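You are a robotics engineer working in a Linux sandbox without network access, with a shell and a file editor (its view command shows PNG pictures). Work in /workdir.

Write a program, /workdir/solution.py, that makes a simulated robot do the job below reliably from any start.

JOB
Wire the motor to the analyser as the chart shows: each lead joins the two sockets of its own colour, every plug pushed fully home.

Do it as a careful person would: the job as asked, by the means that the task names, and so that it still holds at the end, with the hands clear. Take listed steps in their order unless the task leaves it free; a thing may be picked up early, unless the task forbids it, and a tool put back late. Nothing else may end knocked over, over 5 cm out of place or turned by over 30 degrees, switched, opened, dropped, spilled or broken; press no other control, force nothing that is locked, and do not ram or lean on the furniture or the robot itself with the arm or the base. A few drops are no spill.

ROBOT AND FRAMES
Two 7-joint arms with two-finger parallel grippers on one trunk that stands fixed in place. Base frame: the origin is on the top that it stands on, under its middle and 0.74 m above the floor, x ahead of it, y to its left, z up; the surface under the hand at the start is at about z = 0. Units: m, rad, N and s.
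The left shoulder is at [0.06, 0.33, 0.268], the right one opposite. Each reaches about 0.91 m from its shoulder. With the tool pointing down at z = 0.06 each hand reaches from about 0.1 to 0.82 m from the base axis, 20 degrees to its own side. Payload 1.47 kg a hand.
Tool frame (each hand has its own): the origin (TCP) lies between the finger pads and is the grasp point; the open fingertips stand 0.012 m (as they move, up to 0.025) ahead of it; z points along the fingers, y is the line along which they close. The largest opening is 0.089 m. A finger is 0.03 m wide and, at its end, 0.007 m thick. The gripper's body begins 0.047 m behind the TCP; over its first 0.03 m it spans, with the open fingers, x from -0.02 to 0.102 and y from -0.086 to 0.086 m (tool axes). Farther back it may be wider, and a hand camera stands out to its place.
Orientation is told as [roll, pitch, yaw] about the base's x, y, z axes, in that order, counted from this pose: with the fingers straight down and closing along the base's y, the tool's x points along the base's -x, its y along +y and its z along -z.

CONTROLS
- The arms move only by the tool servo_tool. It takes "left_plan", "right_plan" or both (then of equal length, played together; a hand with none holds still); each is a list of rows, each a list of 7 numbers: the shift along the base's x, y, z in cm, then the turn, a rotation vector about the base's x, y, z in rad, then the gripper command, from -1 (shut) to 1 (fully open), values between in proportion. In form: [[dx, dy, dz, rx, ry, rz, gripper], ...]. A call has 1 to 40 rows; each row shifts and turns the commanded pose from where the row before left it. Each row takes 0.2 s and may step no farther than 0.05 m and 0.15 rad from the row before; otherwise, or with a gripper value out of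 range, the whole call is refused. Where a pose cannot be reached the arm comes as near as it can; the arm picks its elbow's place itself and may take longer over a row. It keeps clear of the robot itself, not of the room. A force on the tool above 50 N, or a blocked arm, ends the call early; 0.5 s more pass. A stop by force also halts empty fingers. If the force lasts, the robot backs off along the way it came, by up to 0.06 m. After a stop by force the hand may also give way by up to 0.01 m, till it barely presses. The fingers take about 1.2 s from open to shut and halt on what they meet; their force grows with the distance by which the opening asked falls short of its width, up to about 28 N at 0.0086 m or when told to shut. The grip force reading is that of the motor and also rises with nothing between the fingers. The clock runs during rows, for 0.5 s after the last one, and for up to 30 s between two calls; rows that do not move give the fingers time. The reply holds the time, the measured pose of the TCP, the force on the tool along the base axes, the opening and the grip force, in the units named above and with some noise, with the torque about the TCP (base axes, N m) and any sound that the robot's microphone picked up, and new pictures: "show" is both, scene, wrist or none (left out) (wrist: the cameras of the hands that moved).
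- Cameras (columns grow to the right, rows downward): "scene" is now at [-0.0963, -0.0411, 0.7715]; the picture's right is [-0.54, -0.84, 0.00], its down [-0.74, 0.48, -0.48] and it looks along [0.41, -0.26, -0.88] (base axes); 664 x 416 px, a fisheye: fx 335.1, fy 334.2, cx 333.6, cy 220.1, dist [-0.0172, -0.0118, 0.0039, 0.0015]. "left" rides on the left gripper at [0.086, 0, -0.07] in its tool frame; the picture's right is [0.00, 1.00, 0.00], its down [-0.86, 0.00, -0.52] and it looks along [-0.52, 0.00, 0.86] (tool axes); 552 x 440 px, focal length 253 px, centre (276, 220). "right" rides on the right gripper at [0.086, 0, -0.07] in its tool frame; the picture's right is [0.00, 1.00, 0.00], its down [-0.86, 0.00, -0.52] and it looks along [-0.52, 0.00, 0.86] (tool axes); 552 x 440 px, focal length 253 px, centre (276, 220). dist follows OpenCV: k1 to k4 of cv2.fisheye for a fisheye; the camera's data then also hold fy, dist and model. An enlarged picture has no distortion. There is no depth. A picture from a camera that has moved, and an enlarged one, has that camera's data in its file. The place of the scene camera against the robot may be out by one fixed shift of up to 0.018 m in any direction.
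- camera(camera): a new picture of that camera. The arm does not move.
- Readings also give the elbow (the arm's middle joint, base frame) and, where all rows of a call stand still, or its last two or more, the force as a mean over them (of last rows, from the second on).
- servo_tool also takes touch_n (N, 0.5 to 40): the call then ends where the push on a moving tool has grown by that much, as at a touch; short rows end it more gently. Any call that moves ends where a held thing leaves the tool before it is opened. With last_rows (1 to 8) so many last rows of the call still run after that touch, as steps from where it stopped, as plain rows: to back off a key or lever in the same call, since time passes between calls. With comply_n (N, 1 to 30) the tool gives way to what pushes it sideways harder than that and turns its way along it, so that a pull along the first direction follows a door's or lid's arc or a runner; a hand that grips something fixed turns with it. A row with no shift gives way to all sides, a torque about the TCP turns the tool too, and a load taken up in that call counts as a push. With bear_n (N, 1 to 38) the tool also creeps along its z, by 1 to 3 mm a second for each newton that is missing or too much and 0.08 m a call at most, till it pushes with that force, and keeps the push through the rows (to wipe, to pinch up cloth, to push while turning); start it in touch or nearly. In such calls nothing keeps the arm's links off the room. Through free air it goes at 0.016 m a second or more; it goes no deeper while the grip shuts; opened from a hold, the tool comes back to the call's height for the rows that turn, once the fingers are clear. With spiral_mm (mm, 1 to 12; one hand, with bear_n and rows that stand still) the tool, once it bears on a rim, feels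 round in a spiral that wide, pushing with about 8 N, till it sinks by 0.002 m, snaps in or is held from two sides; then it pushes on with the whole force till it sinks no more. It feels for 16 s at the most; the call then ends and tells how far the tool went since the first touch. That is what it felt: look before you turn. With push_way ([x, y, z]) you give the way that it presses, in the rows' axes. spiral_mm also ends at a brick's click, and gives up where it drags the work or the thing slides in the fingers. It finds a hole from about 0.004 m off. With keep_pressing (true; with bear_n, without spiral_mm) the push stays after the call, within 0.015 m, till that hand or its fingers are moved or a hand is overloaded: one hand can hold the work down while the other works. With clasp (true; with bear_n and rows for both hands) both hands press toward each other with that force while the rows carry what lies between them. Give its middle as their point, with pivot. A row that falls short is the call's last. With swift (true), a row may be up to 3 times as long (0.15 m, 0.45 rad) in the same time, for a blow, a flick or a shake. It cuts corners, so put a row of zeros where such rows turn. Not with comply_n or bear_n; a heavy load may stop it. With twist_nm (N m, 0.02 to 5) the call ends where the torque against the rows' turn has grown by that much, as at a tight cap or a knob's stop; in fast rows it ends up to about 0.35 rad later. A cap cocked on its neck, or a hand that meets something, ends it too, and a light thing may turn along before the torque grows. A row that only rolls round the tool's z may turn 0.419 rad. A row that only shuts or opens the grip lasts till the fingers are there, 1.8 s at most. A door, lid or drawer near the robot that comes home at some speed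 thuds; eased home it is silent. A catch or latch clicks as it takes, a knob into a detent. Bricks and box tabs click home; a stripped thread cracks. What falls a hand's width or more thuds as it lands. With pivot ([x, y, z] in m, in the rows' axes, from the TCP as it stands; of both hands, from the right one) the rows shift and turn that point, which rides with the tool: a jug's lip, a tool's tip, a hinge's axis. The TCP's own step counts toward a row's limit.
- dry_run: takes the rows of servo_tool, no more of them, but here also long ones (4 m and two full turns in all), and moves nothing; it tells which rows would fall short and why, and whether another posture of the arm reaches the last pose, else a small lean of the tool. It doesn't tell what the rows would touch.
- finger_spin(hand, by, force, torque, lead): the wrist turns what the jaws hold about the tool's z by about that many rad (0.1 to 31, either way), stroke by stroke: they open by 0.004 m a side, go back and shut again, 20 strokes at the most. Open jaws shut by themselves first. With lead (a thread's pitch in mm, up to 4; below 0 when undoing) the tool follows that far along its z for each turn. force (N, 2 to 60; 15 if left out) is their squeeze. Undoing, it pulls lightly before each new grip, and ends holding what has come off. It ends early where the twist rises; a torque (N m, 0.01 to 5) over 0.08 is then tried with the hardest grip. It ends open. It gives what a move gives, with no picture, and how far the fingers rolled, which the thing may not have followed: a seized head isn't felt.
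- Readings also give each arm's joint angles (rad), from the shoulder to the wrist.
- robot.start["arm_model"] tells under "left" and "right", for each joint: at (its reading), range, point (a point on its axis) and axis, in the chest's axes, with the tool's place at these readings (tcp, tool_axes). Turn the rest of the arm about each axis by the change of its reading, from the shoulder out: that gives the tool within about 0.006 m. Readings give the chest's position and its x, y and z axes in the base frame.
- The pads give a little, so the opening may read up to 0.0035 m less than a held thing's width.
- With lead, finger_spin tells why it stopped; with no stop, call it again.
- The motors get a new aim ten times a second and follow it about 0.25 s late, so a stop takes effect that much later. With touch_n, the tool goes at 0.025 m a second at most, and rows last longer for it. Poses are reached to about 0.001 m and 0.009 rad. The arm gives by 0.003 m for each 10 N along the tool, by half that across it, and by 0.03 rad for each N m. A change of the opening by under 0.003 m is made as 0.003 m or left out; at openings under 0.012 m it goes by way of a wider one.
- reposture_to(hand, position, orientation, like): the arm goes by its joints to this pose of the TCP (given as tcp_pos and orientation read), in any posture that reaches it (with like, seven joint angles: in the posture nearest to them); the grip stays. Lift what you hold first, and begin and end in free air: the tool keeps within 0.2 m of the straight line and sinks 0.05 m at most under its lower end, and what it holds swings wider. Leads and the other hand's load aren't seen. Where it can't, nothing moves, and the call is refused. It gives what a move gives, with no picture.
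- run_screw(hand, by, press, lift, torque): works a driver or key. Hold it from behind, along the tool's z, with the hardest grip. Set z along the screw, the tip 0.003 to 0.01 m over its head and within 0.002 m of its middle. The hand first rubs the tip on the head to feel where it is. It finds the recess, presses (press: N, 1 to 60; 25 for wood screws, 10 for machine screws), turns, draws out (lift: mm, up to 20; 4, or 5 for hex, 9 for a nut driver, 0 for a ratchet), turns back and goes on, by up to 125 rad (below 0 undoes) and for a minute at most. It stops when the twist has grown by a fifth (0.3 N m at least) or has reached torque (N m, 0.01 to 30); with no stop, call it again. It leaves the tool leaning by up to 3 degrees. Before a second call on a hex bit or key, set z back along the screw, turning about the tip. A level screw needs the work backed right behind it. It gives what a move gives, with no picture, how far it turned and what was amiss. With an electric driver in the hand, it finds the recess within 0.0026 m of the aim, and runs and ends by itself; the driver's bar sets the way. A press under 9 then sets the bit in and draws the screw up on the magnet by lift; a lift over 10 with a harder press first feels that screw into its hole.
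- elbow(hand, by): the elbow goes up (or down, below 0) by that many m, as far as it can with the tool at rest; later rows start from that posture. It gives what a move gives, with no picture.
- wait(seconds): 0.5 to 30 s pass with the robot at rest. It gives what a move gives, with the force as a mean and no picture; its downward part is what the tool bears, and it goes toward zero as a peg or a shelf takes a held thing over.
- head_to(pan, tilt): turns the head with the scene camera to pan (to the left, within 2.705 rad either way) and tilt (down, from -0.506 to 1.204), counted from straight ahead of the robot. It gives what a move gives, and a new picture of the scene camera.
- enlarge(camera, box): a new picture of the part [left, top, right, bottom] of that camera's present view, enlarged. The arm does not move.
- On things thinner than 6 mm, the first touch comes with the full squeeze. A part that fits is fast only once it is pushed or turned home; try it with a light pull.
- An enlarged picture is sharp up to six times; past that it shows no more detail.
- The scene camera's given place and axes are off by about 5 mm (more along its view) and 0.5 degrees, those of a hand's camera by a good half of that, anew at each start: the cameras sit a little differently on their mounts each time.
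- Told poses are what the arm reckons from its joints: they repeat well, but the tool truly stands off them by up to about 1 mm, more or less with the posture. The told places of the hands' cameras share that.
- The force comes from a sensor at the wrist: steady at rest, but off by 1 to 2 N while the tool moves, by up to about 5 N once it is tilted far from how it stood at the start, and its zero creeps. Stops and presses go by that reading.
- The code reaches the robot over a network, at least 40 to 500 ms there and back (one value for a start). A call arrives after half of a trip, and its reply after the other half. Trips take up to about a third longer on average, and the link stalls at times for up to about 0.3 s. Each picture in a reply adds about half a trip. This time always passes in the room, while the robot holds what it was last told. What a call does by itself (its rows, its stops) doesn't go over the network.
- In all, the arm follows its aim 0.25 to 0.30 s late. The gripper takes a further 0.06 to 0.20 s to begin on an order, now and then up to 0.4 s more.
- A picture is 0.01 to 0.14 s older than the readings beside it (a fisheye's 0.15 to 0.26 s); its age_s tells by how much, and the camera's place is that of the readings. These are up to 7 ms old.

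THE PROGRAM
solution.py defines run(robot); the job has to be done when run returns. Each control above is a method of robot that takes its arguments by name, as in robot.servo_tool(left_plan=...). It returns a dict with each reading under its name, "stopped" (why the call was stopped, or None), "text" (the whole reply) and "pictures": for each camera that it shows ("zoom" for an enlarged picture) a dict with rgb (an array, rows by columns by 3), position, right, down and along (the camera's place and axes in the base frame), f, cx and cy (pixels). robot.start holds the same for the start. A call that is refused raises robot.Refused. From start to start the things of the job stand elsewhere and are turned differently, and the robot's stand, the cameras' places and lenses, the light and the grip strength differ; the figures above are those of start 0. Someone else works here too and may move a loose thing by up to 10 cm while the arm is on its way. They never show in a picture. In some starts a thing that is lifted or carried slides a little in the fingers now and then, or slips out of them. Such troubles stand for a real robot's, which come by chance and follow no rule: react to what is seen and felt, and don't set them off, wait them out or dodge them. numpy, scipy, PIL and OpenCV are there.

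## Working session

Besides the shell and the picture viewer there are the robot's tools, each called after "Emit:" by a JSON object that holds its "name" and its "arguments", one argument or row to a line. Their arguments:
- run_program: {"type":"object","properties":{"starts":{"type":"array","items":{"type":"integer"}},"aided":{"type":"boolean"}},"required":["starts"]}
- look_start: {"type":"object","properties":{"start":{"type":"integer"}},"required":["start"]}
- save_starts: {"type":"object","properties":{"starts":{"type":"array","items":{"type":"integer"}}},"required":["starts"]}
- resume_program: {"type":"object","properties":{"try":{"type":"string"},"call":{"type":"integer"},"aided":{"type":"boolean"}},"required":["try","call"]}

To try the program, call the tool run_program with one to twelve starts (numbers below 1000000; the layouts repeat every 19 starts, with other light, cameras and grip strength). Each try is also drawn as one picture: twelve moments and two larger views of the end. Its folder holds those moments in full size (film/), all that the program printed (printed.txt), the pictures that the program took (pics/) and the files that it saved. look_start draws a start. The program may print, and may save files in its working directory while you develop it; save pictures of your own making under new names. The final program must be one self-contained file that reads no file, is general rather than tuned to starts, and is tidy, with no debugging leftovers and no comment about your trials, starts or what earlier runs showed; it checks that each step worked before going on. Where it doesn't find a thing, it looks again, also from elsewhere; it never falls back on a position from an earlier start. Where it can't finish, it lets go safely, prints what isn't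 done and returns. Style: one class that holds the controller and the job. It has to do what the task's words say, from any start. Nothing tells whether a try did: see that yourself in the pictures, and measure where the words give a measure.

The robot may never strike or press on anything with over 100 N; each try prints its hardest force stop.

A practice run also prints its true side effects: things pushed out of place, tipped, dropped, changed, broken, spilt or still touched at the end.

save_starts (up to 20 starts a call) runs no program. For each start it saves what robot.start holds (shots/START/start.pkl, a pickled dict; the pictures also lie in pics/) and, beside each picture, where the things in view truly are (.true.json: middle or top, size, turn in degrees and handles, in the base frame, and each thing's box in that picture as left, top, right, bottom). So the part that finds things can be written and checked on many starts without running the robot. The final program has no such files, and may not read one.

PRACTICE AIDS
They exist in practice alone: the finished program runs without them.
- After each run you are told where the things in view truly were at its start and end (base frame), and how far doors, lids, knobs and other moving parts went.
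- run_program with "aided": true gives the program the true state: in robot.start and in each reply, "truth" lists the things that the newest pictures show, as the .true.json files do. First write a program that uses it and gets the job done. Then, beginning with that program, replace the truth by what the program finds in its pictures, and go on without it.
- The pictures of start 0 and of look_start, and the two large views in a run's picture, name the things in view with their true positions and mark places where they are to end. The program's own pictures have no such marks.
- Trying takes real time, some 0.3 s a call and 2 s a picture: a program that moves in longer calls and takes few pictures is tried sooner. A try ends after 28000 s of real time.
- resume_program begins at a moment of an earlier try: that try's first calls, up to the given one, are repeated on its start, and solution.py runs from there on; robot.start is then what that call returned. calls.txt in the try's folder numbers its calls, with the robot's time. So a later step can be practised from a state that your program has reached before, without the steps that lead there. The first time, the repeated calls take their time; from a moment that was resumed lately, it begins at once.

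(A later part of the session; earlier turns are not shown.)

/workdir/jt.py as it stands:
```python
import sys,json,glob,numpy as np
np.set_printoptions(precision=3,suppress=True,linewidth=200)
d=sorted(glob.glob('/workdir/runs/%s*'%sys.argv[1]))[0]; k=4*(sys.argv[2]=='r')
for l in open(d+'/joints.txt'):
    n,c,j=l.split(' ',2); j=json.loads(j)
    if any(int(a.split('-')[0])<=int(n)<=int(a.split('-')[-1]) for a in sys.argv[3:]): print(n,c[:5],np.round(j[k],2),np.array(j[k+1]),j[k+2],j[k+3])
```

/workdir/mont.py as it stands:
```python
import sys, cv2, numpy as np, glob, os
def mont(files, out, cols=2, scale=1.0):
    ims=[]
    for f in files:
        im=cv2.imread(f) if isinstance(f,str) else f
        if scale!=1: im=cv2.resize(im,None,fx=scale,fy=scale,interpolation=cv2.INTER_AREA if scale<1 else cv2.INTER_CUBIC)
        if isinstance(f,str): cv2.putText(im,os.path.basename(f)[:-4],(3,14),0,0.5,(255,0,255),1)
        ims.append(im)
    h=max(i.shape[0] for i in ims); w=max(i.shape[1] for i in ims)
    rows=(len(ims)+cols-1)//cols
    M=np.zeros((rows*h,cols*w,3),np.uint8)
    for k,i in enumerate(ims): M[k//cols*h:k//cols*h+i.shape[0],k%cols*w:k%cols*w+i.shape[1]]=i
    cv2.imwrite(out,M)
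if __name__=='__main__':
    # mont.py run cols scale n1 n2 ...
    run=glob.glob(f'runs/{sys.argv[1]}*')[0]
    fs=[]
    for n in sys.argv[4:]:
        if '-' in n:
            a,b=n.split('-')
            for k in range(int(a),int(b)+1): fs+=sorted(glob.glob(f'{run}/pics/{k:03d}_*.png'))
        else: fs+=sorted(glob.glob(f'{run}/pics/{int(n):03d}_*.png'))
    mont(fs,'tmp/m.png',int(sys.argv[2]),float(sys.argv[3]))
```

```bash
cd /workdir && cat dev/parts/58_lead.py dev/parts/60_handle.py dev/parts/70_job.py
```

```text
    # ------------------------------------------------------------------ handling a lead

    def shut(self, hand, held, chances):
        """Shuts the fingers on a plug. The grip has so many chances of putting the plug in."""
        self.set_opening(hand, 0.0)
        self.grips[hand] = SimpleNamespace(held=held, width=self.width(hand), chances=chances)
        if self.width(hand) < 0.003:
            raise RuntimeError("the %s hand has shut on nothing" % hand)

    def let_go(self, hand):
        self.grips[hand] = None
        self.set_opening(hand, max(self.width(hand) + 0.006, 0.019))

    def carry(self, hand, *poses):
        start = self.pose(hand)
        if self.glide(hand, *poses, pace=0.02, touch=10):
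            self.glide(hand, steps([self.pose(hand), start], 0.03, 0.3)[0], touch=10)
            raise RuntimeError("the %s hand or its lead is caught" % hand)

    def together(self, goals):
        """Moves hands that hold one lead to their goals by turns, so that the cord stays slack."""
        ways = {hand: steps([self.pose(hand), goal], 0.05, 0.5) for hand, goal in goals.items()}
        while any(ways.values()):
            hand = min((hand for hand in ways if ways[hand]), key=lambda hand: (
                not self.is_free(hand, ways[hand][0]), abs(np.linalg.norm(ways[hand][0][0] - self.pose(OTHER[hand])[0]) - SPAN)))
            if np.linalg.norm(ways[hand][0][0] - self.pose(OTHER[hand])[0]) > SPAN + 0.11:
                raise RuntimeError("the hands cannot move on without straining the lead")
            self.carry(hand, ways[hand].pop(0))

    def pick_up(self, lead):
        """Takes one of a lead's loose plugs from above and lifts the lead clear."""
        if all(len(self.tries_at(lead, plug)) > 1 for plug, _ in self.loose[lead]):
            self.search_for(lead)
        for _ in range(3):
            plan = best_of(islice(self.pick_plans(lead), 6))
            if plan is None:
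                self.tried += [(lead, None, plug[0]) for plug, _ in self.loose[lead]]
                raise RuntimeError("no %s plug can be reached" % lead)
            hand = plan.hand
            self.park(OTHER[hand])
            self.set_opening(hand, plan.manner[2])
            self.travel(hand, plan.start)
            view = self.zoom(hand, plan.plug[0], 0.2)
            plug = self.spot([view, plan.view], lead, plan.plug)
            if plug is None or np.linalg.norm(plug[0] - plan.plug[0]) < 0.015:
                break
            self.loose[lead] = [(plug, view)]
        self.tried.append((lead, plan.manner, plan.plug[0]))
        tool = plug and self.top_grip(plug, plan.manner)
        if tool is None:
            raise RuntimeError("the %s plug is not free where it was seen" % lead)
        self.glide(hand, above(tool, CORD_HEIGHT), pace=0.02)
        self.glide(hand, tool, pace=0.005, touch=7)
        self.shut(hand, joined(inverse(self.pose(hand)), plug), 0)
        self.carry(hand, above(tool, CORD_HEIGHT + 0.04))

    def tip_out(self, hand):
        """Turns the held plug's cord end downward for a moment, so that a loop that is hooked over it slides off."""
        start = self.pose(hand)
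        for swing in (0.4, 0.8, 1.6):
            level, tipped = ((TIPPING_PLACE * (1, SIDE[hand], 1), self.holding_axes(hand, swing, lean)) for lean in (0, -1.15))
            if self.is_free(hand, level, tipped, level, start):
                self.carry(hand, level, tipped)
                self.now = self.robot.wait(seconds=3)
                self.carry(hand, level, start)
                return

    def present(self, holder, lead):
        """Hangs a held lead so that the other hand can take its free plug. Gives that plug and the holder's swing."""
        hand = OTHER[holder]
        turn, side = FIRST_SWINGS[self.setbacks[lead] % len(FIRST_SWINGS)]
        holding = self.holding_pose(holder, turn)
        if np.linalg.norm(self.pose(holder)[0] - holding[0]) > 0.01:
            self.park(hand)
            if self.pose(holder)[0][2] < LIFTED - 0.01:
                self.carry(holder, self.lifted(holder, self.pose(holder)))
            self.get_ready(holder, lead if self.grips[holder].chances > 0 else None, [holding, self.giving_pose(holder)])
        self.dangling = [box(*HANGING_BOX, CATCH_PLACE)]
        for last in (False, False, True):
            plug = self.hanging_plug(hand, lead, SIDE[hand] * side)
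            if plug is None:
                self.park(hand)
                self.tip_out(holder)
                raise RuntimeError("the %s plug is not seen hanging at the catching place" % lead)
            swings, costs = facings(hand, lead, plug)
            turns = np.clip(turn + beyond(swings, CATCH_SWINGS), *self.turning_range(holder, turn))
            goal = turns[(costs + awkwardness(swings + turn - turns) + 0.2 * np.abs(turns - turn)).argmin()]
            if last or abs(goal - turn) < 0.25:
                return plug, turn
            self.park(hand)
            self.carry(holder, *self.turning(holder, turn, goal))
            turn = goal

    def close_in(self, hand, lead, plug, tool):
        """Sets the open fingers round a hanging plug, and gives its pose in the tool's axes.

        If the hand has pushed the cord, it is laid flatter.
        """
        self.opening[hand] = 0.045
        for flatter in (0, 0.2, 0.2):
            tool = pitched(tool, -flatter, plug[0] - 0.016 * plug[1][:, 2])
            self.glide(hand, tool, pace=0.005)
            self.now = self.robot.wait(seconds=2)
            view = self.zoom(hand, plug[0] + 0.01 * UP, 0.1)
            x, (share,) = fit(lambda x: [(view, plug_parts(lead), nudged(plug, x))],
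                              [0.006, 0.006, 0.002, 0.08, 0.08, 0.05], ROUGH[2:])
            pushed = np.linalg.norm(x[:2]) > 0.0045
            if share > 0.18 and not pushed:
                break
        seen = nudged(plug, x) if pushed and share > 0.3 else plug
        self.opening[hand] = 0.03
        self.glide(hand, (tool[0] + seen[0] - plug[0], tool[1]), pace=0.003)
        return joined(inverse(self.pose(hand)), seen)

    def catch(self, holder, lead):
        """Takes the free plug of a held lead with the other hand, in the grip for putting it in."""
        hand = OTHER[holder]
        self.set_opening(hand, FULL_WIDTH)
        plug, turn = self.present(holder, lead)
        self.dangling = [box(*HANGING_BOX, plug[0])]
        swings, costs = facings(hand, lead, plug)
        swings = swings[np.argsort(costs + np.abs(swings - np.mean(CATCH_SWINGS)))]
        swings = [*swings[:5], np.clip(swings[0], 0.85, 1.7)]
        easy = catching_way((CATCH_PLACE, pin_down(SIDE[hand] * 1.3)))[1]
        before, tool, _ = self.get_ready(hand, lead, *([*catching_way(faced(plug, SIDE[hand] * swing), most), easy]
                                                       for swing in swings for most in (0.5, 0.25, 0.1)))
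        self.glide(hand, before, tool, pace=0.01)
        p, R = self.close_in(hand, lead, plug, tool)
        self.shut(hand, (p * (1, 0, 1), about(1, pitch_of(R))), 2)
        self.carry(hand, easy)
        if abs(self.width(hand) - (0.017 if lead == "black" else 0.013)) > 0.0013:
            self.let_go(hand)
            self.set_opening(hand, FULL_WIDTH)
            self.shift(hand, (0, 0.1 * SIDE[hand], 0))
            raise RuntimeError("the fingers have not shut squarely on the hanging %s plug" % lead)
        self.carry(holder, *self.turning(holder, turn, 0, dip=0))
        if not -0.35 < pitch_of(R) - SLANT < 0.16:
            self.grips[hand].chances = self.grips[holder].chances = 0
            raise RuntimeError("the %s plug is caught askew" % lead)

    def hand_over(self, hand):
        """Leaves the lead to the other hand, lowering the plug that is let go to near where it will hang."""
        if not self.attempt(self.together, {hand: self.giving_pose(hand), OTHER[hand]: self.holding_pose(OTHER[hand])}):
            hand = min(HANDS, key=lambda hand: self.pose(hand)[0][2])
        self.let_go(hand)
        self.set_opening(hand, FULL_WIDTH)
        self.shift(hand, (0, 0.06 * SIDE[hand], 0))

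    def put_down(self, hand):
        """Lays a held plug on the table beside the rig."""
        if self.grips[OTHER[hand]]:
            self.hand_over(hand)
        else:
            place = self.rig[0] + self.rig[1] @ (ROW, 0.24 * SIDE[hand], 0), self.pose(hand)[1]
            self.carry(hand, above(place, self.pose(hand)[0][2]))
            self.glide(hand, above(place, 0.06), pace=0.01, touch=6)

    # ------------------------------------------------------------------ putting a plug in

    def look_in_hand(self, hand, lead, grip, view, first=False):
        """Measures anew how far the held plug has slid and swung between the pads. Tells whether it is seen.

        After the first look, the ring of its socket shows behind a round plug, so only its edges are followed.
        """
        tool, (p, R) = self.pose(hand), grip.held
        slide, clear = seen_slide(view, lead, joined(tool, grip.held)) if first or lead == "black" else (0, 0)
        pivot = p + (slide * (clear > 0.2) - 0.018) * R[:, 2]

        def held(x):
            axes = about(1, x[3]) @ R
            return pivot + R @ x[:3] + 0.018 * axes[:, 2], axes

        x, shares = fit(lambda x: [(view, parts, joined(tool, held(x))) for parts in telling_parts(lead)],
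                        [0.0005, 0.0015, 0.001 if clear > 0.2 else 0.003, 0.12], NEAR)
        grip.held = held(x)
        return clear + sum(shares) > 0.4

    def look_at_socket(self, hand, grip, socket, rig, first=False):
        """Sees the held plug and its socket in one picture. Gives the rig's pose and the line of sight."""
        view = self.zoom(hand, self.socket_pose(socket, rig)[0] + 0.02 * UP, 0.12)
        if not self.look_in_hand(hand, socket[0], grip, view, first) and first:
            raise RuntimeError("the %s plug is not seen in the fingers" % socket[0])
        rim, hole = socket_marks(self.sockets[socket], socket[0] == "black")
        rig, share = self.fit_rig([view], rig, ROUGH if first else NEAR)
        x, shares = fit(lambda x: [(view, [mark], nudged(rig, np.r_[x, 0, 0, 0])) for mark in (rim, hole)],
                        [0.0015, 0.0015, 0.001], NEAR[1:])
        if share < 0.3 and sum(shares) < 0.3:
            raise RuntimeError("the %s socket of the %s is not seen" % socket)
        rig = nudged(rig, np.r_[x, 0, 0, 0])
        return rig, self.socket_pose(socket, rig)[0] - view["position"]

    def peck(self, hand, tool, depth):
        """Lifts the pin, brings the tool over a pose and pushes down till it bears. Gives the force in free air."""
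        self.glide(hand, above(self.pose(hand), tool[0][2] + 0.003), raised(tool, 0.003), pace=0.003)
        for _ in range(3):
            miss = (tool[0] - self.pose(hand)[0]) * (1, 1, 0)
            if np.linalg.norm(miss) > 0.0003:
                self.shift(hand, miss)
        self.play(hand, [STILL] * 2)
        idle = self.force(hand)
        self.shift(hand, -(depth + 0.003) * UP, pace=0.0007, touch=5)
        self.press(hand, idle, 6)
        return idle

    def enter(self, hand, grip, socket, seat):
        """Stands the pin on the face beside its hole, sees the way from there, and feels for the hole.

        A pin that sticks at the hole's mouth is rocked about its tip. Gives the force in free air.
        """
        lead, rig, self.snapped = socket[0], self.rig, False
        place = joined(inverse(rig), seat)

        def tool_at(gap, across=0.0):
            return joined(joined(rig, (place[0] + (across, 0, PIN[lead] + gap), place[1])), inverse(grip.held))

        def tip(tool=None):
            p, R = joined(tool or self.pose(hand), grip.held)
            return p + PIN[lead] * R[:, 2]

        if self.glide(hand, tool_at(0.016), pace=0.005, touch=8):
            raise RuntimeError("something lies over the %s socket of the %s" % socket)
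        rig, _ = self.look_at_socket(hand, grip, socket, rig, first=True)
        self.glide(hand, tool_at(0.012, -0.01), pace=0.003)
        for across in DITHER:
            self.peck(hand, tool_at(0.002, -0.01), 0.004)
            rig, sight = self.look_at_socket(hand, grip, socket, rig)
            hole, face = self.socket_pose(socket, rig)[0], tip()[2]
            if abs(face - FACE) > 0.0045:
                raise RuntimeError("the pin does not meet the rig's face")
            mouth = hole + sight * (face - hole[2]) / sight[2] + across * rig[1][:, 0]
            p, R = tool_at(0)
            idle = self.peck(hand, (p + mouth - tip((p, R)), R), PIN[lead] - 0.003)
            if face - tip()[2] > 0.0008:
                self.press(hand, idle, 13)
            for rock in (0.11, -0.22):
                if 0.0012 < face - tip()[2] < 0.003 and not self.snapped:
                    self.glide(hand, pitched(self.pose(hand), rock, mouth), pace=0.003)
                    self.press(hand, idle, 13)
            if face - tip()[2] > 0.0025:
                self.look_in_hand(hand, lead, grip, self.zoom(hand, hole + 0.02 * UP, 0.12))
                if self.snapped or face - tip()[2] > 0.002:
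                    return idle
        raise RuntimeError("the %s plug does not find its socket" % lead)

    def press(self, hand, idle, most):
        """Pushes down, giving way sideways, till a plug snaps in or the push reaches `most`; then eases off."""
        for _ in range(20):
            load = self.force(hand) - idle
            if self.snapped or load[2] > most:
                break
            self.play(hand, [np.r_[np.clip(load[:2] / SIDE_STIFFNESS, -0.0005, 0.0005), -0.0012, 0, 0, 0], STILL, STILL])
        self.play(hand, [np.r_[0, 0, max(self.force(hand)[2] - idle[2], 0) / STIFFNESS, 0, 0, 0], STILL, STILL])

    def push_home(self, hand, grip, socket, seat, idle):
        """Pushes the entered plug till it snaps in. If it sticks, it is left to right itself and gripped again."""
        self.press(hand, idle, 18)
        for gap in (0.009, 0.007):
            if not self.snapped:
                p, R = raised(joined(seat, inverse(good_hold())), gap)
                self.set_opening(hand, grip.width + 0.005)
                self.glide(hand, (p + R[:, 1] * (R[:, 1] @ (self.pose(hand)[0] - p)), R), pace=0.004, touch=8)
                self.set_opening(hand, 0.0)
                if abs(self.width(hand) - grip.width) > 0.002:
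                    self.let_go(hand)
                    break
                self.press(hand, idle, 30)
        if not self.snapped:
            grip.chances = 0
            raise RuntimeError("the %s plug does not go home" % socket[0])

    def insert(self, hand, lead):
        """Brings a hand's plug to its socket and puts it in, while the other hand waits with the other end."""
        grip, socket, other = self.grips[hand], (lead, BLOCK[hand]), OTHER[hand]
        grip.chances -= 1
        plans = list(self.ways_in(hand, self.joints(hand)[None], self.pose(hand), grip.held, socket))
        plan = best_of(plans) or max(plans, key=lambda plan: plan.room)
        if self.grips[other]:
            waiting = self.waiting_pose(other, socket)
            self.together({hand: plan.way[0], other: above(waiting, plan.way[0][0][2])})
            self.carry(other, waiting)
        self.carry(hand, *plan.way)
        self.push_home(hand, grip, socket, plan.seat, self.enter(hand, grip, socket, plan.seat))
        self.plugged.append(socket)
        self.let_go(hand)
        self.withdraw(hand)
        self.park(hand)

    def unplug(self, hand, lead):
        """Draws a plug out of its socket, so that the lead's other end can be taken anew."""
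        socket, other = (lead, BLOCK[hand]), OTHER[hand]
        if self.grips[other]:
            self.carry(other, self.waiting_pose(other, socket))
        self.plugged.remove(socket)
        try:
            tool = joined(self.seats(hand, socket)[0], inverse(good_hold()))
            over, entry, top = self.lane(tool)
            self.set_opening(hand, 0.026 if lead == "black" else 0.021)
            self.get_ready(hand, lead, [top])
            self.carry(hand, entry, over)
            self.glide(hand, raised(tool, 0.001), pace=0.003, touch=8)
            self.shut(hand, good_hold(), 2)
        except self.troubles:
            self.plugged += [socket] * (self.grips[hand] is None)
            raise
        self.glide(hand, over, pace=0.002)
        self.carry(hand, entry, top)

    def withdraw(self, hand):
        """Takes a hand back up to free air, by another way if it meets something on the first."""
        tool = self.pose(hand)
        if tool[0][2] < WAITING - 0.01:
            ways = [self.lane(tool)] * bool(tool[1][2, 0] < -0.3) + [[above(tool, CORD_HEIGHT + 0.04)]]
            ways.sort(key=lambda way: -min(self.trace(hand, self.joints(hand), [tool, *way])[1][0], -0.004))
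            if self.glide(hand, *ways[0], pace=0.02, touch=8):
                self.glide(hand, raised(tool, 0.025), pace=0.01, touch=15)
                self.glide(hand, ways[-1][-1], pace=0.01, touch=20)

    # ------------------------------------------------------------------ the job

    def take_stock(self):
        """Checks the rig's place and finds the loose plugs in an overview."""
        views = self.overview()
        rig, share = self.fit_rig(views, self.rig)
        if share < 0.3:
            rig, share = self.fit_rig(views, self.find_rig(self.see("scene")), ROUGH)
        if np.linalg.norm(rig[0] - self.rig[0]) > 0.003:
            self.rig = rig[0] * (1, 1, 0), about(2, heading(rig[1][:, 0]))
        for lead in LEADS:
            found = [(share, pose, view) for view in views if self.open_sockets(lead)
                     for share, pose in self.loose_plugs([view], lead, np.array([0.25, 0, 0]), (0.32, 0.52))]
            self.loose[lead] = [f[1:] for f in distinct(sorted(found, key=lambda f: -f[0]), lambda f: f[1])[:2]]

    def next_lead(self):
        """The lead to go on with: one that lies on top. Setbacks put it off."""
        waiting = [lead for lead in LEADS if self.open_sockets(lead) and self.setbacks[lead] < MOST_SETBACKS]
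        return min(waiting, default=None, key=lambda lead: self.setbacks[lead] // 3 + 1.1 * self.is_covered(lead))

    def advance(self, lead):
        """Takes the step that the state of a lead calls for."""
        holding = sorted((hand for hand in HANDS if self.grips[hand]), key=lambda hand: self.pose(hand)[0][2])
        unfit = [hand for hand in holding if self.grips[hand].chances <= 0]
        served = [hand for hand in HANDS if (lead, BLOCK[hand]) in self.plugged]
        if served and (unfit or not holding):
            self.unplug(served[0], lead)
        elif not holding:
            self.pick_up(lead)
        elif len(holding) == 1 and not served:
            self.catch(holding[0], lead)
        elif unfit:
            self.hand_over(unfit[-1])
        else:
            self.insert(holding[0], lead)

    def check_hands(self):
        """Notes plugs that have slipped in the fingers or out of them, and brings low hands back up."""
        self.dangling = []
        for hand, grip in self.grips.items():
            if grip and self.width(hand) < 0.003:
                self.attempt(self.let_go, hand)
            elif grip and abs(self.width(hand) - grip.width) > 0.002:
                grip.chances = 0
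            self.attempt(self.withdraw, hand)

    def wire(self, lead):
        """Goes on with a lead till it is in, is in neither hand, or has had too many setbacks."""
        while self.open_sockets(lead) and self.setbacks[lead] < MOST_SETBACKS:
            self.setbacks[lead] += not self.attempt(self.advance, lead)
            self.check_hands()
            if not any(self.grips.values()):
                return
        for hand in HANDS:
            if self.grips[hand]:
                self.attempt(self.put_down, hand)
                self.attempt(self.let_go, hand)
                self.attempt(self.withdraw, hand)

    def attempt(self, step, *arguments):
        """Runs a step and tells whether it worked."""
        try:
            step(*arguments)
        except self.troubles as trouble:
            print("setback:", trouble)
            return False
        return True

    def run(self):
        if any(self.attempt(self.survey) for _ in range(3)):
            while any(self.attempt(self.take_stock) for _ in range(3)) and self.next_lead():
                self.wire(self.next_lead())
        for hand in HANDS:
            self.attempt(self.park, hand)
        for lead in LEADS:
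            for socket in self.open_sockets(lead):
                print("not done: the %s plug in the %s" % socket)


def run(robot):
    Wiring(robot).run()
```

```bash
cd /workdir && cat dev/devrun.py && cat l.sh lg.sh fk.sh build.sh && ls runs | tail -12
```

```text
"Wraps the job with logging; never part of the final program."
import sys,pickle,time,os,glob,traceback,json
import job
from job import *
np.set_printoptions(precision=4,suppress=True,linewidth=200)
LOG=[]
def print(*a,**k):
    import builtins
    if not LOG: LOG.append(open('log.txt','w'))
    builtins.print(*a,file=LOG[0],flush=True)
job.print=lambda *a:None
class Proxy:
    def __init__(s,r,n=0): s.r=r; s.n=n; s.start=r.start; s.Refused=r.Refused; s.truth=None; s.last=r.start
    def __getattr__(s,k):
        f=getattr(s.r,k)
        def g(**a):
            try: o=f(**a)
            except s.Refused as e:
                print('   #%d refused %s %s'%(s.n,k,e),{k:(np.round(v,3).tolist() if k!='hand' else v) for k,v in a.items() if 'plan' not in k},[s.last[h+'_joint angles'] for h in HANDS]); raise
            s.n+=1
            if 'left_joint angles' in o:
                s.last=o; open('joints.txt','a').write('%d %s %s\n'%(s.n,k,json.dumps([o[h+x] for h in HANDS for x in ('_joint angles','_tcp_pos','_ft_force','_width')])))
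            if o.get('truth'): s.truth=o['truth']
            if o.get('stopped') and 'as much as' not in o['stopped']: print('   #%d stop: %s'%(s.n,o['stopped'][:110]))
            h=[l for l in o['text'].split('\n') if 'heard' in l]
            if h: print('   #%d %s'%(s.n,h))
            return o
        return g
def ps(pose):
    p,R=pose; return '[%.4f %.4f %.4f] h%.0f t%.1f r%.0f'%(*p,np.degrees(heading(R[:,2])),np.degrees(-np.arcsin(R[2,2])),np.degrees(heading(plug_axes(R[:,2]).T@R[:,0])))
def hs(h): return '[%.1f %.1f %.1f] b%.1f'%(*(h[0]@h[1]*1000),np.degrees(np.arctan2(h[1][0,2],h[1][2,2])))
class Dev(Wiring):
    def say(s,*a): print('#%d t%.0f'%(s.robot.n,s.now['t']),*a,flush=True)
    def true(s,lead,pose):
        T=[t for t in (s.robot.truth or []) if 'plug' in t['name'] and t['name'].startswith(lead.replace('black','sensor'))]
        if not T: return ''
        c=pose[0]-pose[1][:,2]*(0.0125 if lead=='black' else 0.01); t=min(T,key=lambda t:np.linalg.norm(c-t['centre']))
        return '| err %s true yaw%.0f tilt%.0f'%(((c-t['centre'])*1000).round(1),t['yaw']+90,90-t['tilt'])
    def as_view(s,camera,picture):
        v=super().as_view(camera,picture); v['n']=getattr(s.robot,'n',0)
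        pickle.dump(dict({k:x for k,x in v.items() if k not in('image','rgb')},truth=s.robot.truth),open('v%04d.pkl'%v['n'],'wb')); return v
    def dump(s,tag):
        st={k:v for k,v in s.__dict__.items() if k not in('robot','now','last_view','troubles','shs')}
        st['loose']={k:[(p,dict(v,image=None,rgb=None)) for p,v in L] for k,L in s.loose.items()}
        st['last_view']={k:dict(v,image=np.zeros(v['image'].shape,np.uint8),rgb=None) for k,v in s.last_view.items()}
        pickle.dump((st,{k:v for k,v in s.now.items() if k!='pictures'}),open('s%04d.pkl'%s.robot.n,'wb')); s.say('==',tag)
    def calibrate(s,h): super().calibrate(h); s.say('cal',h,s.mount_error[h],s.rig[0])
    def attempt(s,step,*a):
        def f(*a):
            try: step(*a)
            except s.troubles as e:
                s.say('FAIL',type(e).__name__[:3],e,[f.name+':%d'%f.lineno for f in traceback.extract_tb(e.__traceback__) if 'job.py' in f.filename]); s.see('scene'); raise
        return super().attempt(f,*a)
    def take_stock(s,*a):
        s.now=s.robot.wait(seconds=0.5); s.dump('')
        t=time.process_time(); r=super().take_stock(*a); s.say('stock',' '.join('%s%d%s'%(k[:3],len(v),'c'*bool(len(v)==2 and s.is_covered(k))) for k,v in s.loose.items()),'%.1fs'%(time.process_time()-t))
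        if s.plugged:
            for y in (0.08,-0.08): s.zoom('scene',s.rig[0]+s.rig[1]@(ROW,y,FACE+0.02),0.15)
        if s.robot.n>=LIMIT[0] or len(s.plugged)>=LIMIT[1]: raise KeyboardInterrupt
    def advance(s,lead):
        if sum(s.setbacks.values())>LIMIT[2]: raise KeyboardInterrupt
        s.now=s.robot.wait(seconds=0.5); s.dump(lead); s.see('scene'); super().advance(lead)
    def pick_up(s,lead): super().pick_up(lead); s.say('PICKED',lead,np.round(s.tried[-1][1],2),[(h,g.width) for h,g in s.grips.items() if g])
    def catch(s,holder,lead):
        super().catch(holder,lead); h=OTHER[holder]; g=s.grips[h]; s.zoom(h,s.pose(h)[0]-0.02*UP,0.12); s.say('CAUGHT',h,'w%.4f'%g.width,hs(g.held),s.true(lead,joined(s.pose(h),g.held)))
    def tip_out(s,hand): super().tip_out(hand); s.say('TIPPED',hand,s.pose(hand)[1][:,2]); s.see('scene')
    def turning(s,h,a,b,**k):
        if sys._getframe(1).f_code.co_name=='present': s.say('turning %.2f -> %.2f'%(a,b))
        return super().turning(h,a,b,**k)
    def close_in(s,hand,lead,plug,tool):
        r=super().close_in(hand,lead,plug,tool); P=joined(s.pose(hand),r); s.say('close',((P[0]-plug[0])*1000).round(1),np.round(SH[-1],2),'flat%.2f'%np.linalg.norm(turn_between(tool[1],s.pose(hand)[1])),s.true(lead,P)); return r
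    def swing_elbow(s,h,*a): q=s.joints(h); super().swing_elbow(h,*a); s.say('SWUNG',h,q.round(2),s.joints(h).round(2))
    def hand_over(s,hand): super().hand_over(hand); s.say('HANDED',hand)
    def unplug(s,hand,lead): super().unplug(hand,lead); s.say('UNPLUGGED',hand)
    def hanging_plug(s,hand,lead,swing):
        r=super().hanging_plug(hand,lead,swing)
        if r is None: s.say('hanging NONE',np.round(max(s.shs,key=sum,default=[]),2)); return
        s.say('hanging',((r[0]-CATCH_PLACE)*1000).round(),'tilt%.0f'%np.degrees(np.arccos(-r[1][2,2])),'to%.0f'%np.degrees(heading(r[1][:,2])),'x%.0f'%(np.degrees(heading(r[1][:,0]))%180),np.round(max(s.shs,key=sum),2),s.true(lead,r)); return r
    shs=[]
    def guesses(s,*a): s.shs=[]; return super().guesses(*a)
    def measure(s,*a,**k): r=super().measure(*a,**k); s.sh=np.round(r[1],2); s.shs=s.shs+[r[1]]; return r
    def spot(s,views,lead,*a): r=super().spot(views,lead,*a); s.say('spot',r and ps(r),s.sh,r and s.true(lead,r)); return r
    def glide(s,hand,*poses,**o):
        try: return super().glide(hand,*poses,**o)
        except RuntimeError as e:
            if 'not free' in str(e):
                import data; s.say('  blocked',data.whyway(s,hand,s.joints(hand),[s.pose(hand),*poses]),s.joints(hand).round(2))
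            raise
    def look_at_socket(s,hand,grip,socket,rig,**a):
        r=super().look_at_socket(hand,grip,socket,rig,**a); P=joined(s.pose(hand),grip.held); tip=P[0]+PIN[socket[0]]*P[1][:,2]
        hole=s.socket_pose(socket,r[0])[0]; way=hole+r[1]*(tip-hole)[2]/r[1][2]-tip
        s.say('look',hs(grip.held),s.true(socket[0],P)[1:],'z%.1f'%((tip[2]-FACE)*1000),'way',(way@r[0][1]*1000)[:2].round(1),'blind',((s.socket_pose(socket)[0]-tip)@r[0][1]*1000)[:2].round(1),np.round(SH[-3]+SH[-2]+SH[-1],2)); return r
    def press(s,hand,idle,most):
        s.plog=[]; r=super().press(hand,idle,most); z0=s.plog[0][0]
        if most>6: s.say('  press',most,s.snapped,'z0 %.1f'%z0,' '.join('%.1f:%.0f,%.0f,%.0f'%(z-z0,*(f-idle)) for z,f in s.plog)); s.plog=None; return r
    def peck(s,hand,place,depth):
        r=super().peck(hand,place,depth); s.say('peck',((s.pose(hand)[0]-place[0])*1000).round(1)); return r
    plog=None
    def play(s,hand,rows,**o):
        r=super().play(hand,rows,**o)
        if s.plog is not None: s.plog.append((s.pose(hand)[0][2]*1000,s.force(hand)))
        if r and o.get('touch_n',0) not in (0,5): s.say('  touch',o['touch_n'],s.pose(hand)[0],s.force(hand))
        return r
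    def push_home(s,hand,grip,socket,seat,idle):
        super().push_home(hand,grip,socket,seat,idle); s.zoom(hand,seat[0]+0.02*UP,0.12); s.say('IN',socket,s.true(socket[0],seat))
SH=[]
_fit=job.fit
def fit2(*a,**k): r=_fit(*a,**k); SH.append([float(x) for x in r[1]]); del SH[:-3]; return r
job.fit=fit2
LIMIT=[10**6,9,6]
def go(robot,resume=None,plugs=9,setbacks=5,lead=None):
    LIMIT[1:]=plugs,setbacks
    try:
        if resume:
            w=load(robot,*resume); w.now=robot.start; w.setbacks=dict.fromkeys(LEADS,0); w.survey=lambda:None
            w.dump=lambda tag,d=w.dump:(w.__dict__.pop('survey',0),w.__dict__.pop('dump',0),d(tag))
            if lead: w.wire(lead); w.survey=lambda:None; w.dump=lambda tag,d=w.dump:(w.__dict__.pop('survey',0),w.__dict__.pop('dump',0),d(tag))
        else: w=Dev(Proxy(robot))
        w.run()
    except KeyboardInterrupt:
        pass
    w.say('end',len(w.plugged),w.setbacks)
def load(robot,run,n):
    f=max(f for f in glob.glob('/workdir/runs/%s*/s*.pkl'%run) if int(f[-8:-4])<=n)
    st,now=pickle.load(open(f,'rb'))
    w=Dev.__new__(Dev); w.__dict__.update(st); w.robot=Proxy(robot,n); w.now=robot.start; w.troubles=(RuntimeError,ValueError,cv2.error,robot.Refused)
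    for h in HANDS:
        if w.width(h)<0.018: w.opening[h]=0.0
    return w
def side_cam(w,hand,target,dirs,dist=0.42):
    for d in dirs:
        a=unit(d); r=unit(np.cross(a,UP)); c,s=np.cos(0.5435),np.sin(0.5435)
        R=np.column_stack([r,np.cross(a,r),a])@np.array([[0,1,0],[-c,0,-s],[-s,0,c]])
        if w.go_to(hand,target-dist*a-R@CAMERA_PLACE,R): return True
LEAD=[None]
def which(robot):
    "finds the run and call that a resumed robot stands at"
    q=np.r_[robot.start['left_joint angles'],robot.start['right_joint angles']]; best=[]
    for f in sorted(glob.glob('/workdir/runs/*/log.txt'))[-40:]:
        for l in open(f):
            a=l.split()
            if len(a)>2 and a[2]=='==' and abs(float(a[1][1:])-robot.start['t'])<3:
                now=pickle.load(open(f[:-7]+'s%04d.pkl'%int(a[0][1:]),'rb'))[1]
                best.append((np.abs(q-np.r_[now['left_joint angles'],now['right_joint angles']]).max()+0.01*abs(now['t']-robot.start['t']),f.split('/')[-2],int(a[0][1:]),(a[3:] or [None])[0]))
    _,run,n,LEAD[0]=min(best,key=lambda b:b[0]); print('resuming',run,n); return run,n
#!/bin/sh
for d in runs/$1*; do echo $d; ./lg.sh $(basename $d) "${2:-FAIL|IN |end|stop|blocked|CAUGHT|UNPL|hanging|refus|pop|PICK|touch|TIPP|turning|close}" ${3:-150}; done
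#!/bin/sh
# lg.sh RUN [pattern] [width] [from] [to]
d=$(ls -d runs/$1 runs/$1* 2>/dev/null | head -1); f=$d/log.txt; [ -f $f ] || f=$d/printed.txt
awk -v a=${4:-0} -v b=${5:-99999} '{n=$1; sub("#","",n)} n+0>=a && n+0<=b' $f | grep -E "${2:-FAIL|IN |end|stop|plan}" | sed -E "s/  +/ /g; s/true //; s/0\.([0-9]{3})[0-9]/.\1/g; s/ t[0-9]+ / /; s/'//g; s/, None, \)/)/; s/FAIL Run/FAIL/; s/:[0-9]+(,|\])/\1/g" | cut -c1-${3:-150}
#!/bin/sh
(timeout 250 python3 dev/fake.py $1 $2 0 1 2 3 4 5 6 7 8 9 > tmp/f1.txt 2>&1 &  timeout 250 python3 dev/fake.py $1 $2 10 11 12 13 14 15 16 17 18 > tmp/f2.txt 2>&1; wait); cat tmp/f1.txt tmp/f2.txt | grep -v put_down
#!/bin/sh
cat /workdir/dev/parts/*.py > /workdir/dev/job.py
048_start59
048_start61
048_start62
049_start62
050_start58
050_start64
050_start67
050_start68
050_start70
051_start67
052_start64
053_start68
```

```bash
cd /workdir && ./lg.sh 051 "" 220 | head -90
```

```text
#497 FAIL the fingers have not shut squarely on the hanging black plug [advance, catch]
#522 FAIL the black plug is caught askew [advance, catch]
#581 FAIL the fingers have not shut squarely on the hanging black plug [advance, catch]
#681 FAIL the fingers have not shut squarely on the hanging black plug [advance, catch]
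#682 end 4 {yellow: 0, black: 4, blue: 0, orange: 0}
```

```bash
cd /workdir && ./lg.sh 051 "." 220 | head -90; ./lg.sh 050_start67 "." 200 420 560 | head -70
```

```text
resuming 050_start67 457
#458 == black
#469 hanging [-11. -13. 2.] tilt21 to-39 x151 [0.31 0.44 0.56] | err [ 0.2 -2.6 0.8] yaw146 tilt71
#470 turning 0.00 -> -1.41
#483 hanging [ 0. 3. -4.] tilt12 to35 x71 [0.45 0.56 0.56] | err [1.2 0.6 2.4] yaw229 tilt72
#492 close [0. 0. 0.] [0.43] flat0.20 | err [1.2 0.6 2.4] yaw229 tilt72
#497 FAIL the fingers have not shut squarely on the hanging black plug [advance, catch]
#499 == black
#512 hanging [-0. 2. -6.] tilt17 to53 x56 [0.36 0.48 0.54] | err [-0.3 -2.9 -0.1] yaw230 tilt72
#518 close [0. 0. 0.] [0.68] flat0.01 | err [-0.3 -2.9 -0.1] yaw230 tilt72
#522 FAIL the black plug is caught askew [advance, catch]
#524 == black
#538 HANDED right
#539 == black
#552 hanging [22. -7. 32.] tilt49 to-6 x130 [0.73 0.65 0.74] | err [ 1.2 1. -0.3] yaw150 tilt41
#553 turning 0.30 -> -2.87
#569 hanging [-23. 4. 28.] tilt49 to-177 x135 [0.79 0.55 0.65] | err [0.5 0.5 0.4] yaw-23 tilt41
#575 close [-0. 0. 0.] [0.68] flat0.01 | err [0.5 0.5 0.4] yaw-23 tilt41
#581 FAIL the fingers have not shut squarely on the hanging black plug [advance, catch]
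#583 == black
#596 hanging [12. 0. 19.] tilt37 to-10 x125 [0.73 0.77 0.66] | err [ 0.3 1.4 -1. ] yaw139 tilt53
#597 turning 0.00 -> -3.08
#613 hanging [-18. 8. 16.] tilt38 to168 x130 [0.69 0.78 0.67] | err [ 0.7 0.9 -0.5] yaw-40 tilt52
#619 close [ 0. -0. 0.] [0.54] flat0.00 | err [ 0.7 0.9 -0.5] yaw-40 tilt52
#628 CAUGHT right w.017 [-10.7 0.0 31.1] b35.0 | err [-0.6 2.1 -1.2] yaw-75 tilt90
#629 == black
#640 SWUNG left [ 0.38 -0.78 0.06 2.11 0.47 1.61 2.07] [ 0.21 -0.79 0.14 2.1 0.54 1.66 1.98]
#644 HANDED left
#645 == black
#656 hanging [-33. -6. 19.] tilt43 to175 x160 [0.65 0.61 0.35] | err [ 0.4 -0.4 2.1] yaw161 tilt46
#657 turning 0.00 -> -1.24
#669 hanging [-6. -6. 16.] tilt49 to-112 x43 [0.52 0.48 0.39] | err [-0.6 -2.1 2.9] yaw234 tilt47
#675 close [-0. 0. 0.] [0.54] flat0.01 | err [-0.6 -2.1 2.9] yaw234 tilt47
#681 FAIL the fingers have not shut squarely on the hanging black plug [advance, catch]
#682 end 4 {yellow: 0, black: 4, blue: 0, orange: 0}
#431 hanging [ 7. -29. -11.] tilt3 to41 x103 [0.57 0.54 0.56] | err [ 0.8 2.3 -2.7] yaw-74 tilt87
#437 close [ 0. -0. 0.] [0.77] flat0.00 | err [ 0.8 2.3 -2.7] yaw-74 tilt87
#441 CAUGHT right w.016 [-11.3 0.0 31.6] b34.9 | err [-1.1 2.7 -3.2] yaw-74 tilt89
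#442 == black
#456 HANDED left
#457 == black
#468 hanging [-25. -15. 3.] tilt18 to-42 x155 [0.33 0.46 0.55] | err [ 0.2 -2.2 1.5] yaw150 tilt73
#469 turning 0.00 -> 0.40
#480 hanging [-36. 3. 4.] tilt21 to-66 x127 [0.39 0.45 0.54] | err [-0.1 -0.3 2.5] yaw120 tilt72
#486 close [-0. 0. 0.] [0.68] flat0.00 | err [-0.1 -0.3 2.5] yaw120 tilt72
#491 FAIL the fingers have not shut squarely on the hanging black plug [advance, catch]
#493 == black
#506 hanging [ 2. 1. -2.] tilt15 to7 x177 [0.41 0.58 0.58] | err [ 0.8 -1.9 0.8] yaw185 tilt73
#507 turning -0.60 -> 0.40
#519 hanging [-36. 0. 1.] tilt20 to-64 x124 [0.34 0.55 0.47] | err [-0.6 -2. 1. ] yaw120 tilt72
#525 close [ 0. -0. 0.] [0.68] flat0.00 | err [-0.6 -2. 1. ] yaw120 tilt72
#530 FAIL the fingers have not shut squarely on the hanging black plug [advance, catch]
#532 == black
#552 hanging [-30. 1. 2.] tilt21 to-62 x123 [0.46 0.34 0.39] | err [-0.3 -2.6 1.6] yaw119 tilt71
#558 close [ 0. -0. 0.] [0.69] flat0.01 | err [-0.3 -2.6 1.6] yaw119 tilt71
```

```bash
cd /workdir && cat fl.py; ls runs/051_start67/pics | head -50; python3 jt.py 051 l 486-497 515-522
```

```text
# fl.py cols scale RUN:call ... : the last hand zoom at or before each call
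import sys; sys.path.insert(0,'/workdir/dev')
from data import *
ims=[]; k=float(sys.argv[2])
for a in sys.argv[3:]:
    if ':' in a: run,a=a.split(':')
    kind='camera' if a[-1]=='s' else 'enlarge'; n=int(a.rstrip('s'))
    N=[int(l.split()[0]) for l in open(rundir(run)+'/calls.txt') if l.split()[3]==kind]
    n=min(c for c in N if c>=n) if kind=='camera' else max(c for c in N if c<=n)
    im=cv2.imread(picfile(run,n))
    if kind=='camera': im=cv2.resize(im[70:310,190:491],(552,440),interpolation=cv2.INTER_CUBIC)
    elif im.shape[0]>500: im=cv2.resize(im,(440,440),interpolation=cv2.INTER_AREA)
    im=cv2.resize(im,None,fx=k,fy=k,interpolation=cv2.INTER_AREA); cv2.putText(im,run[-2:]+':%d'%n,(3,14),0,0.5,(255,0,255),2); ims.append(im)
mont(ims,'/workdir/tmp/m.png',int(sys.argv[1]),1)
510_scene.json
510_scene.png
515_zoom.json
515_zoom.png
517_zoom.json
517_zoom.png
520_zoom.json
520_zoom.png
530_zoom.json
530_zoom.png
532_zoom.json
532_zoom.png
535_zoom.json
535_zoom.png
540_zoom.json
540_zoom.png
543_zoom.json
543_zoom.png
550_scene.json
550_scene.png
552_scene.json
552_scene.png
559_zoom.json
559_zoom.png
561_zoom.json
561_zoom.png
564_zoom.json
564_zoom.png
569_zoom.json
569_zoom.png
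575_scene.json
575_scene.png
577_scene.json
577_scene.png
592_scene.json
592_scene.png
599_zoom.json
599_zoom.png
601_zoom.json
601_zoom.png
604_zoom.json
604_zoom.png
617_zoom.json
617_zoom.png
619_zoom.json
619_zoom.png
622_zoom.json
622_zoom.png
627_zoom.json
627_zoom.png
486 servo [ 0.22 -0.74  0.48  2.54  0.86  1.15  1.51] [0.249 0.011 0.288] [0.0, -0.3, 0.2] 0.0448
487 wait [ 0.22 -0.74  0.48  2.54  0.86  1.15  1.51] [0.249 0.011 0.288] [0.0, -0.4, 0.1] 0.0448
489 servo [ 0.28 -0.73  0.35  2.62  1.02  1.14  1.34] [0.25  0.013 0.285] [-0.3, -0.5, 0.0] 0.0448
490 wait [ 0.28 -0.73  0.35  2.62  1.02  1.14  1.34] [0.25  0.013 0.286] [-0.4, -0.5, 0.0] 0.0448
492 servo [ 0.28 -0.73  0.35  2.63  1.02  1.14  1.34] [0.249 0.013 0.286] [-0.1, -0.6, 0.2] 0.03
493 servo [ 0.28 -0.73  0.35  2.63  1.02  1.14  1.34] [0.249 0.013 0.286] [-0.2, -0.7, 0.1] 0.0203
494 servo [ 0.22 -0.67  0.41  2.52  0.91  1.2   1.55] [0.254 0.01  0.291] [-0.1, -0.2, -0.1] 0.0203
495 servo [ 0.22 -0.67  0.41  2.52  0.91  1.2   1.54] [0.254 0.01  0.291] [0.1, -0.4, 0.0] 0.026
496 servo [ 0.22 -0.67  0.41  2.52  0.91  1.2   1.54] [0.254 0.01  0.291] [0.1, -0.2, 0.0] 0.0887
497 servo [ 0.16 -0.84  0.16  2.64  0.74  1.4   1.42] [0.253 0.111 0.29 ] [-0.1, -0.3, -0.2] 0.0887
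515 servo [ 0.12 -0.53  0.51  2.37  0.79  1.34  1.31] [0.252 0.006 0.285] [0.1, -0.2, 0.4] 0.0456
516 wait [ 0.12 -0.53  0.51  2.37  0.79  1.34  1.31] [0.252 0.006 0.285] [0.1, -0.1, 0.4] 0.0456
518 servo [ 0.12 -0.53  0.51  2.37  0.79  1.34  1.31] [0.252 0.006 0.285] [0.1, -0.2, 0.2] 0.0304
519 servo [ 0.12 -0.53  0.51  2.37  0.79  1.33  1.3 ] [0.252 0.006 0.284] [0.0, -0.2, 0.1] 0.0173
520 servo [ 0.12 -0.7   0.48  2.51  0.96  1.26  1.51] [0.253 0.011 0.292] [-0.1, -0.2, 0.1] 0.0173
521 servo [ 0.12 -0.7   0.48  2.51  0.96  1.26  1.51] [0.253 0.011 0.292] [0.0, -0.2, 0.1] 0.0173
522 servo [ 0.12 -0.7   0.48  2.51  0.96  1.26  1.51] [0.253 0.011 0.292] [-0.1, -0.3, 0.2] 0.0173
```

```bash
cd /workdir && python3 fl.py 4 0.7 051:463 465 468 477 479 482 488 491 506 508 511 517
```

```text
Traceback (most recent call last):
  File "/workdir/fl.py", line 10, in <module>
    im=cv2.imread(picfile(run,n))
                  ~~~~~~~^^^^^^^
  File "/workdir/dev/data.py", line 53, in picfile
    return dict(zip(calls[::-1],fs[::-1]))[n]
           ~~~~~~~~~~~~~~~~~~~~~~~~~~~~~~~^^^
KeyError: 441
```

View /workdir/tmp/m.png

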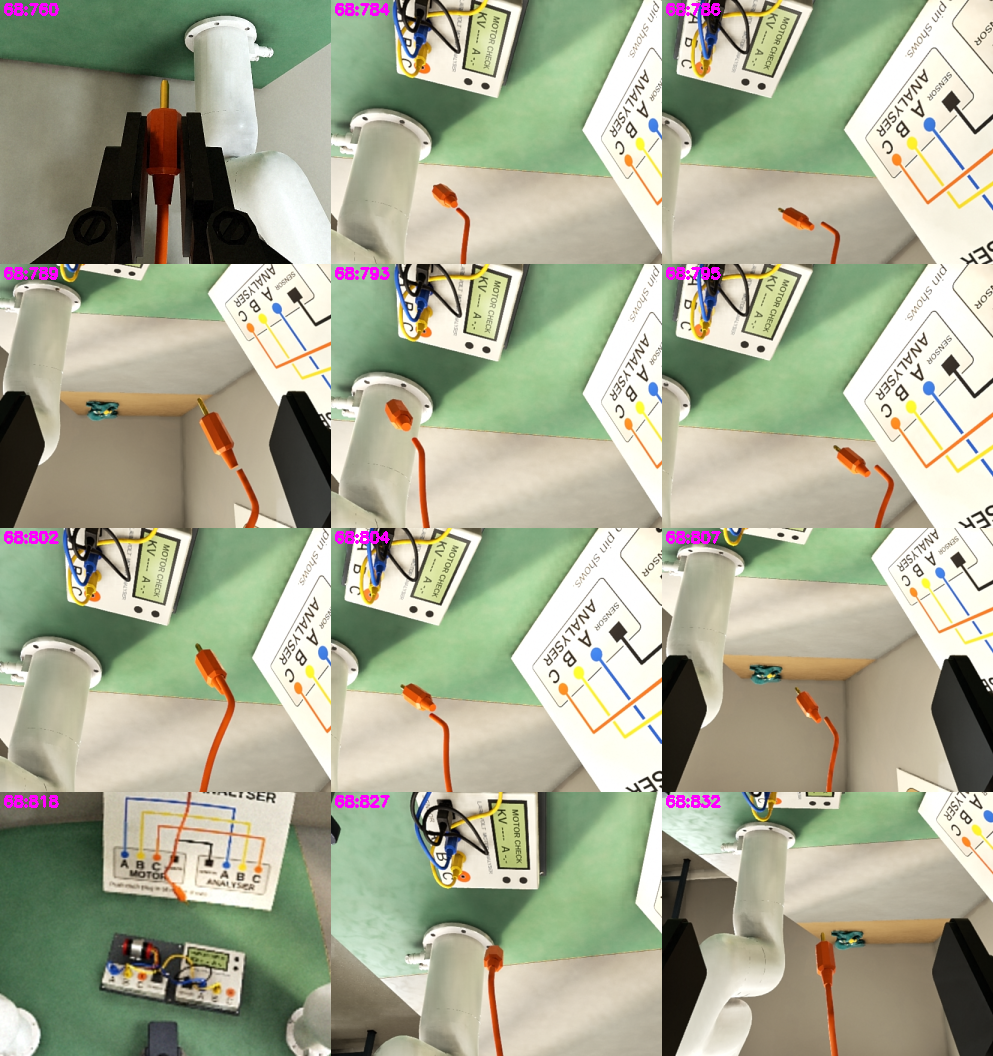

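```bash
cd /workdir && sed -n 1,70p dev/data.py; sed -n 455,475p runs/051_start67/calls.txt | cut -c1-100; ls runs/051_start67/pics/*.png | wc -l
```

```text
import sys,pickle,json,time,types,glob,os; sys.path[:0]=['/workdir/dev','/workdir']
from job import *
import job
from mont import mont
np.set_printoptions(precision=4,suppress=True,linewidth=200)
def W(s=0): return Wiring(types.SimpleNamespace(Refused=KeyError,start=pickle.load(open(f'/workdir/shots/{s%19}/start.pkl','rb'))))
def truth(s): return json.load(open(f'/workdir/shots/{s%19}/pics/000_scene.true.json'))['things']
def load(f,cam='scene'):
    p=json.load(open(f[:-4]+'.json')); p={k:(np.array(v) if isinstance(v,list) else v) for k,v in p.items()}
    p['rgb']=cv2.imread(f)[...,::-1].copy()
    v=dict(p,camera=cam,axes=np.column_stack([p['right'],p['down'],p['along']]),image=np.float32(p['rgb'])/255,mount=np.eye(3))
    if cam!='scene':
        c,s=np.cos(0.5435),np.sin(0.5435)
        v['mount']=v['axes']@np.array([[0,1,0],[-c,0,-s],[-s,0,c]]); v['tcp']=v['position']-v['mount']@CAMERA_PLACE; v['width']=0.03
    return v
def thaw(v): return dict(v,image=levelled(v['rgb']))
def draw(view,items,scale=1,crop=None,reach=None):
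    im=cv2.resize(view['rgb'][...,::-1],None,fx=scale,fy=scale,interpolation=cv2.INTER_CUBIC); allp=[]
    for parts,pose in items:
        pts,n,k=outline(view,parts,pose); uv=project(view,pts@pose[1].T+pose[0])*scale; allp.append(uv)
        for u in uv:
            if np.abs(u).max()<1e4: cv2.circle(im,(int(u[0]),int(u[1])),1,(255,0,255),-1)
        if reach:
            _,_,f,st,_=edges(view,parts,pose,reach)
            for u,a in zip(f*scale,st):
                if a>0.3: cv2.circle(im,(int(u[0]),int(u[1])),1,(255,255,0),-1)
    if crop:
        c=np.vstack(allp).mean(0); im=cv2.getRectSubPix(im,(crop,crop),(float(c[0]),float(c[1])))
    return im
def why(w,hand,q,floor=0.0):
    "name of the tightest constraint for one posture"
    b=w.balls(hand,q); mv=BALL_LINK>=2; c=b[mv]; r=(BALL_RADIUS+BALL_MARGIN)[mv]; L=BALL_LINK[mv]; out={}
    names=['post']*3+['wall']*(len(w.room)-4)+['chart']+['rig']*3+['plug']*18
    for n,bx in zip(names,w.obstacles()):
        g=box_gap(c,[bx])-r; out['%s%d'%(n,L[g.argmin()])]=min(g.min(),out.get('%s%d'%(n,L[g.argmin()]),1))
    o=HANDS[hand=='left']; ob=w.balls(o,w.joints(o)); out['arm']=(np.linalg.norm(c[:,None]-ob,axis=-1)-BALL_RADIUS-0.02-r[:,None]).min()
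    g=c[:,2]-r; out['table%d'%L[g.argmin()]]=g.min()
    i,j=SELF_PAIRS; out['self']=(np.linalg.norm(b[i]-b[j],axis=-1)-BALL_RADIUS[i]-BALL_RADIUS[j]-0.01).min()
    lo,hi=w.limits[hand].T; e=np.minimum(q-lo,hi-q); out['q%d'%(e.argmin()+1)]=0.15*(e.min()-0.04)
    k=min(out,key=out.get); return k,out[k]
def whyway(w,hand,q,poses):
    worst=(why(w,hand,q),0); S=steps(poses,0.035,0.2)
    for n,(p,R) in enumerate(S):
        a=w.follow(hand,q,p,R); c=why(w,hand,a); sm=0.2*(0.55-np.abs(a-q).max()); q=a
        if sm<c[1]: c=('jump',sm)
        if c[1]<worst[0][1]: worst=(c,(n+1)/len(S))
        if c[1]<-0.03: break
    return '%s:%.0f@%.1f'%(worst[0][0],worst[0][1]*1000,worst[1])
def rundir(run): return sorted(glob.glob('/workdir/runs/%s*'%run))[0]
def picfile(run,n):
    d=rundir(run); calls=[int(l.split()[0]) for l in open(d+'/calls.txt') if l.split()[3] in('head_to','camera','enlarge')]
    fs=[f for f in sorted(glob.glob(d+'/pics/*.png'),key=lambda f:int(os.path.basename(f).split('_')[0])) if '/000_' not in f]
    return dict(zip(calls[::-1],fs[::-1]))[n]
def V(run,n):
    v=pickle.load(open('%s/v%04d.pkl'%(rundir(run),n),'rb')); v['rgb']=cv2.imread(picfile(run,n))[...,::-1].copy(); return thaw(v)
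def S(run,n):
    st,now=pickle.load(open('%s/s%04d.pkl'%(rundir(run),n),'rb')); w=Wiring.__new__(Wiring); w.__dict__.update(st); w.now=now; w.bench=None; return w
def SN(run,n):
    "state of the last dump with the joints of call n"
    d=rundir(run); w=S(run,max(s for s in (int(f[-8:-4]) for f in glob.glob(d+'/s*.pkl')) if s<=n)); w.now=dict(w.now)
    j=[json.loads(l.split(' ',2)[2]) for l in open(d+'/joints.txt') if int(l.split()[0])<=n][-1]
    for k,h in enumerate(HANDS):
        q=np.array(j[4*k]); p,R=w.forward(h,q); w.now[h+'_joint angles']=q; w.now[h+'_tcp_pos']=j[4*k+1]; w.now[h+'_orientation']=Rotation.from_matrix(R@TOOL_DOWN).as_euler('xyz'); w.now[h+'_width']=j[4*k+3]
    return w
455 799.4 s servo_tool
456 800.4 s servo_tool
457 801.6 s wait
458 802.7 s wait
459 802.8 s camera
460 804.0 s servo_tool
461 808.2 s reposture_to
462 818.9 s wait
463 819.8 s servo_tool
464 819.9 s enlarge
465 821.4 s servo_tool
466 821.6 s enlarge
467 823.1 s servo_tool
468 824.2 s servo_tool
469 824.3 s enlarge
470 826.8 s reposture_to
471 831.1 s servo_tool
472 833.7 s servo_tool
473 835.6 s servo_tool
474 839.3 s servo_tool
475 841.1 s reposture_to
45
```

```bash
cd /workdir && python3 fl.py 4 0.6 051:464 466 469 478 480 483 488 491 507 509 512 517
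```

```text
(no output)
```

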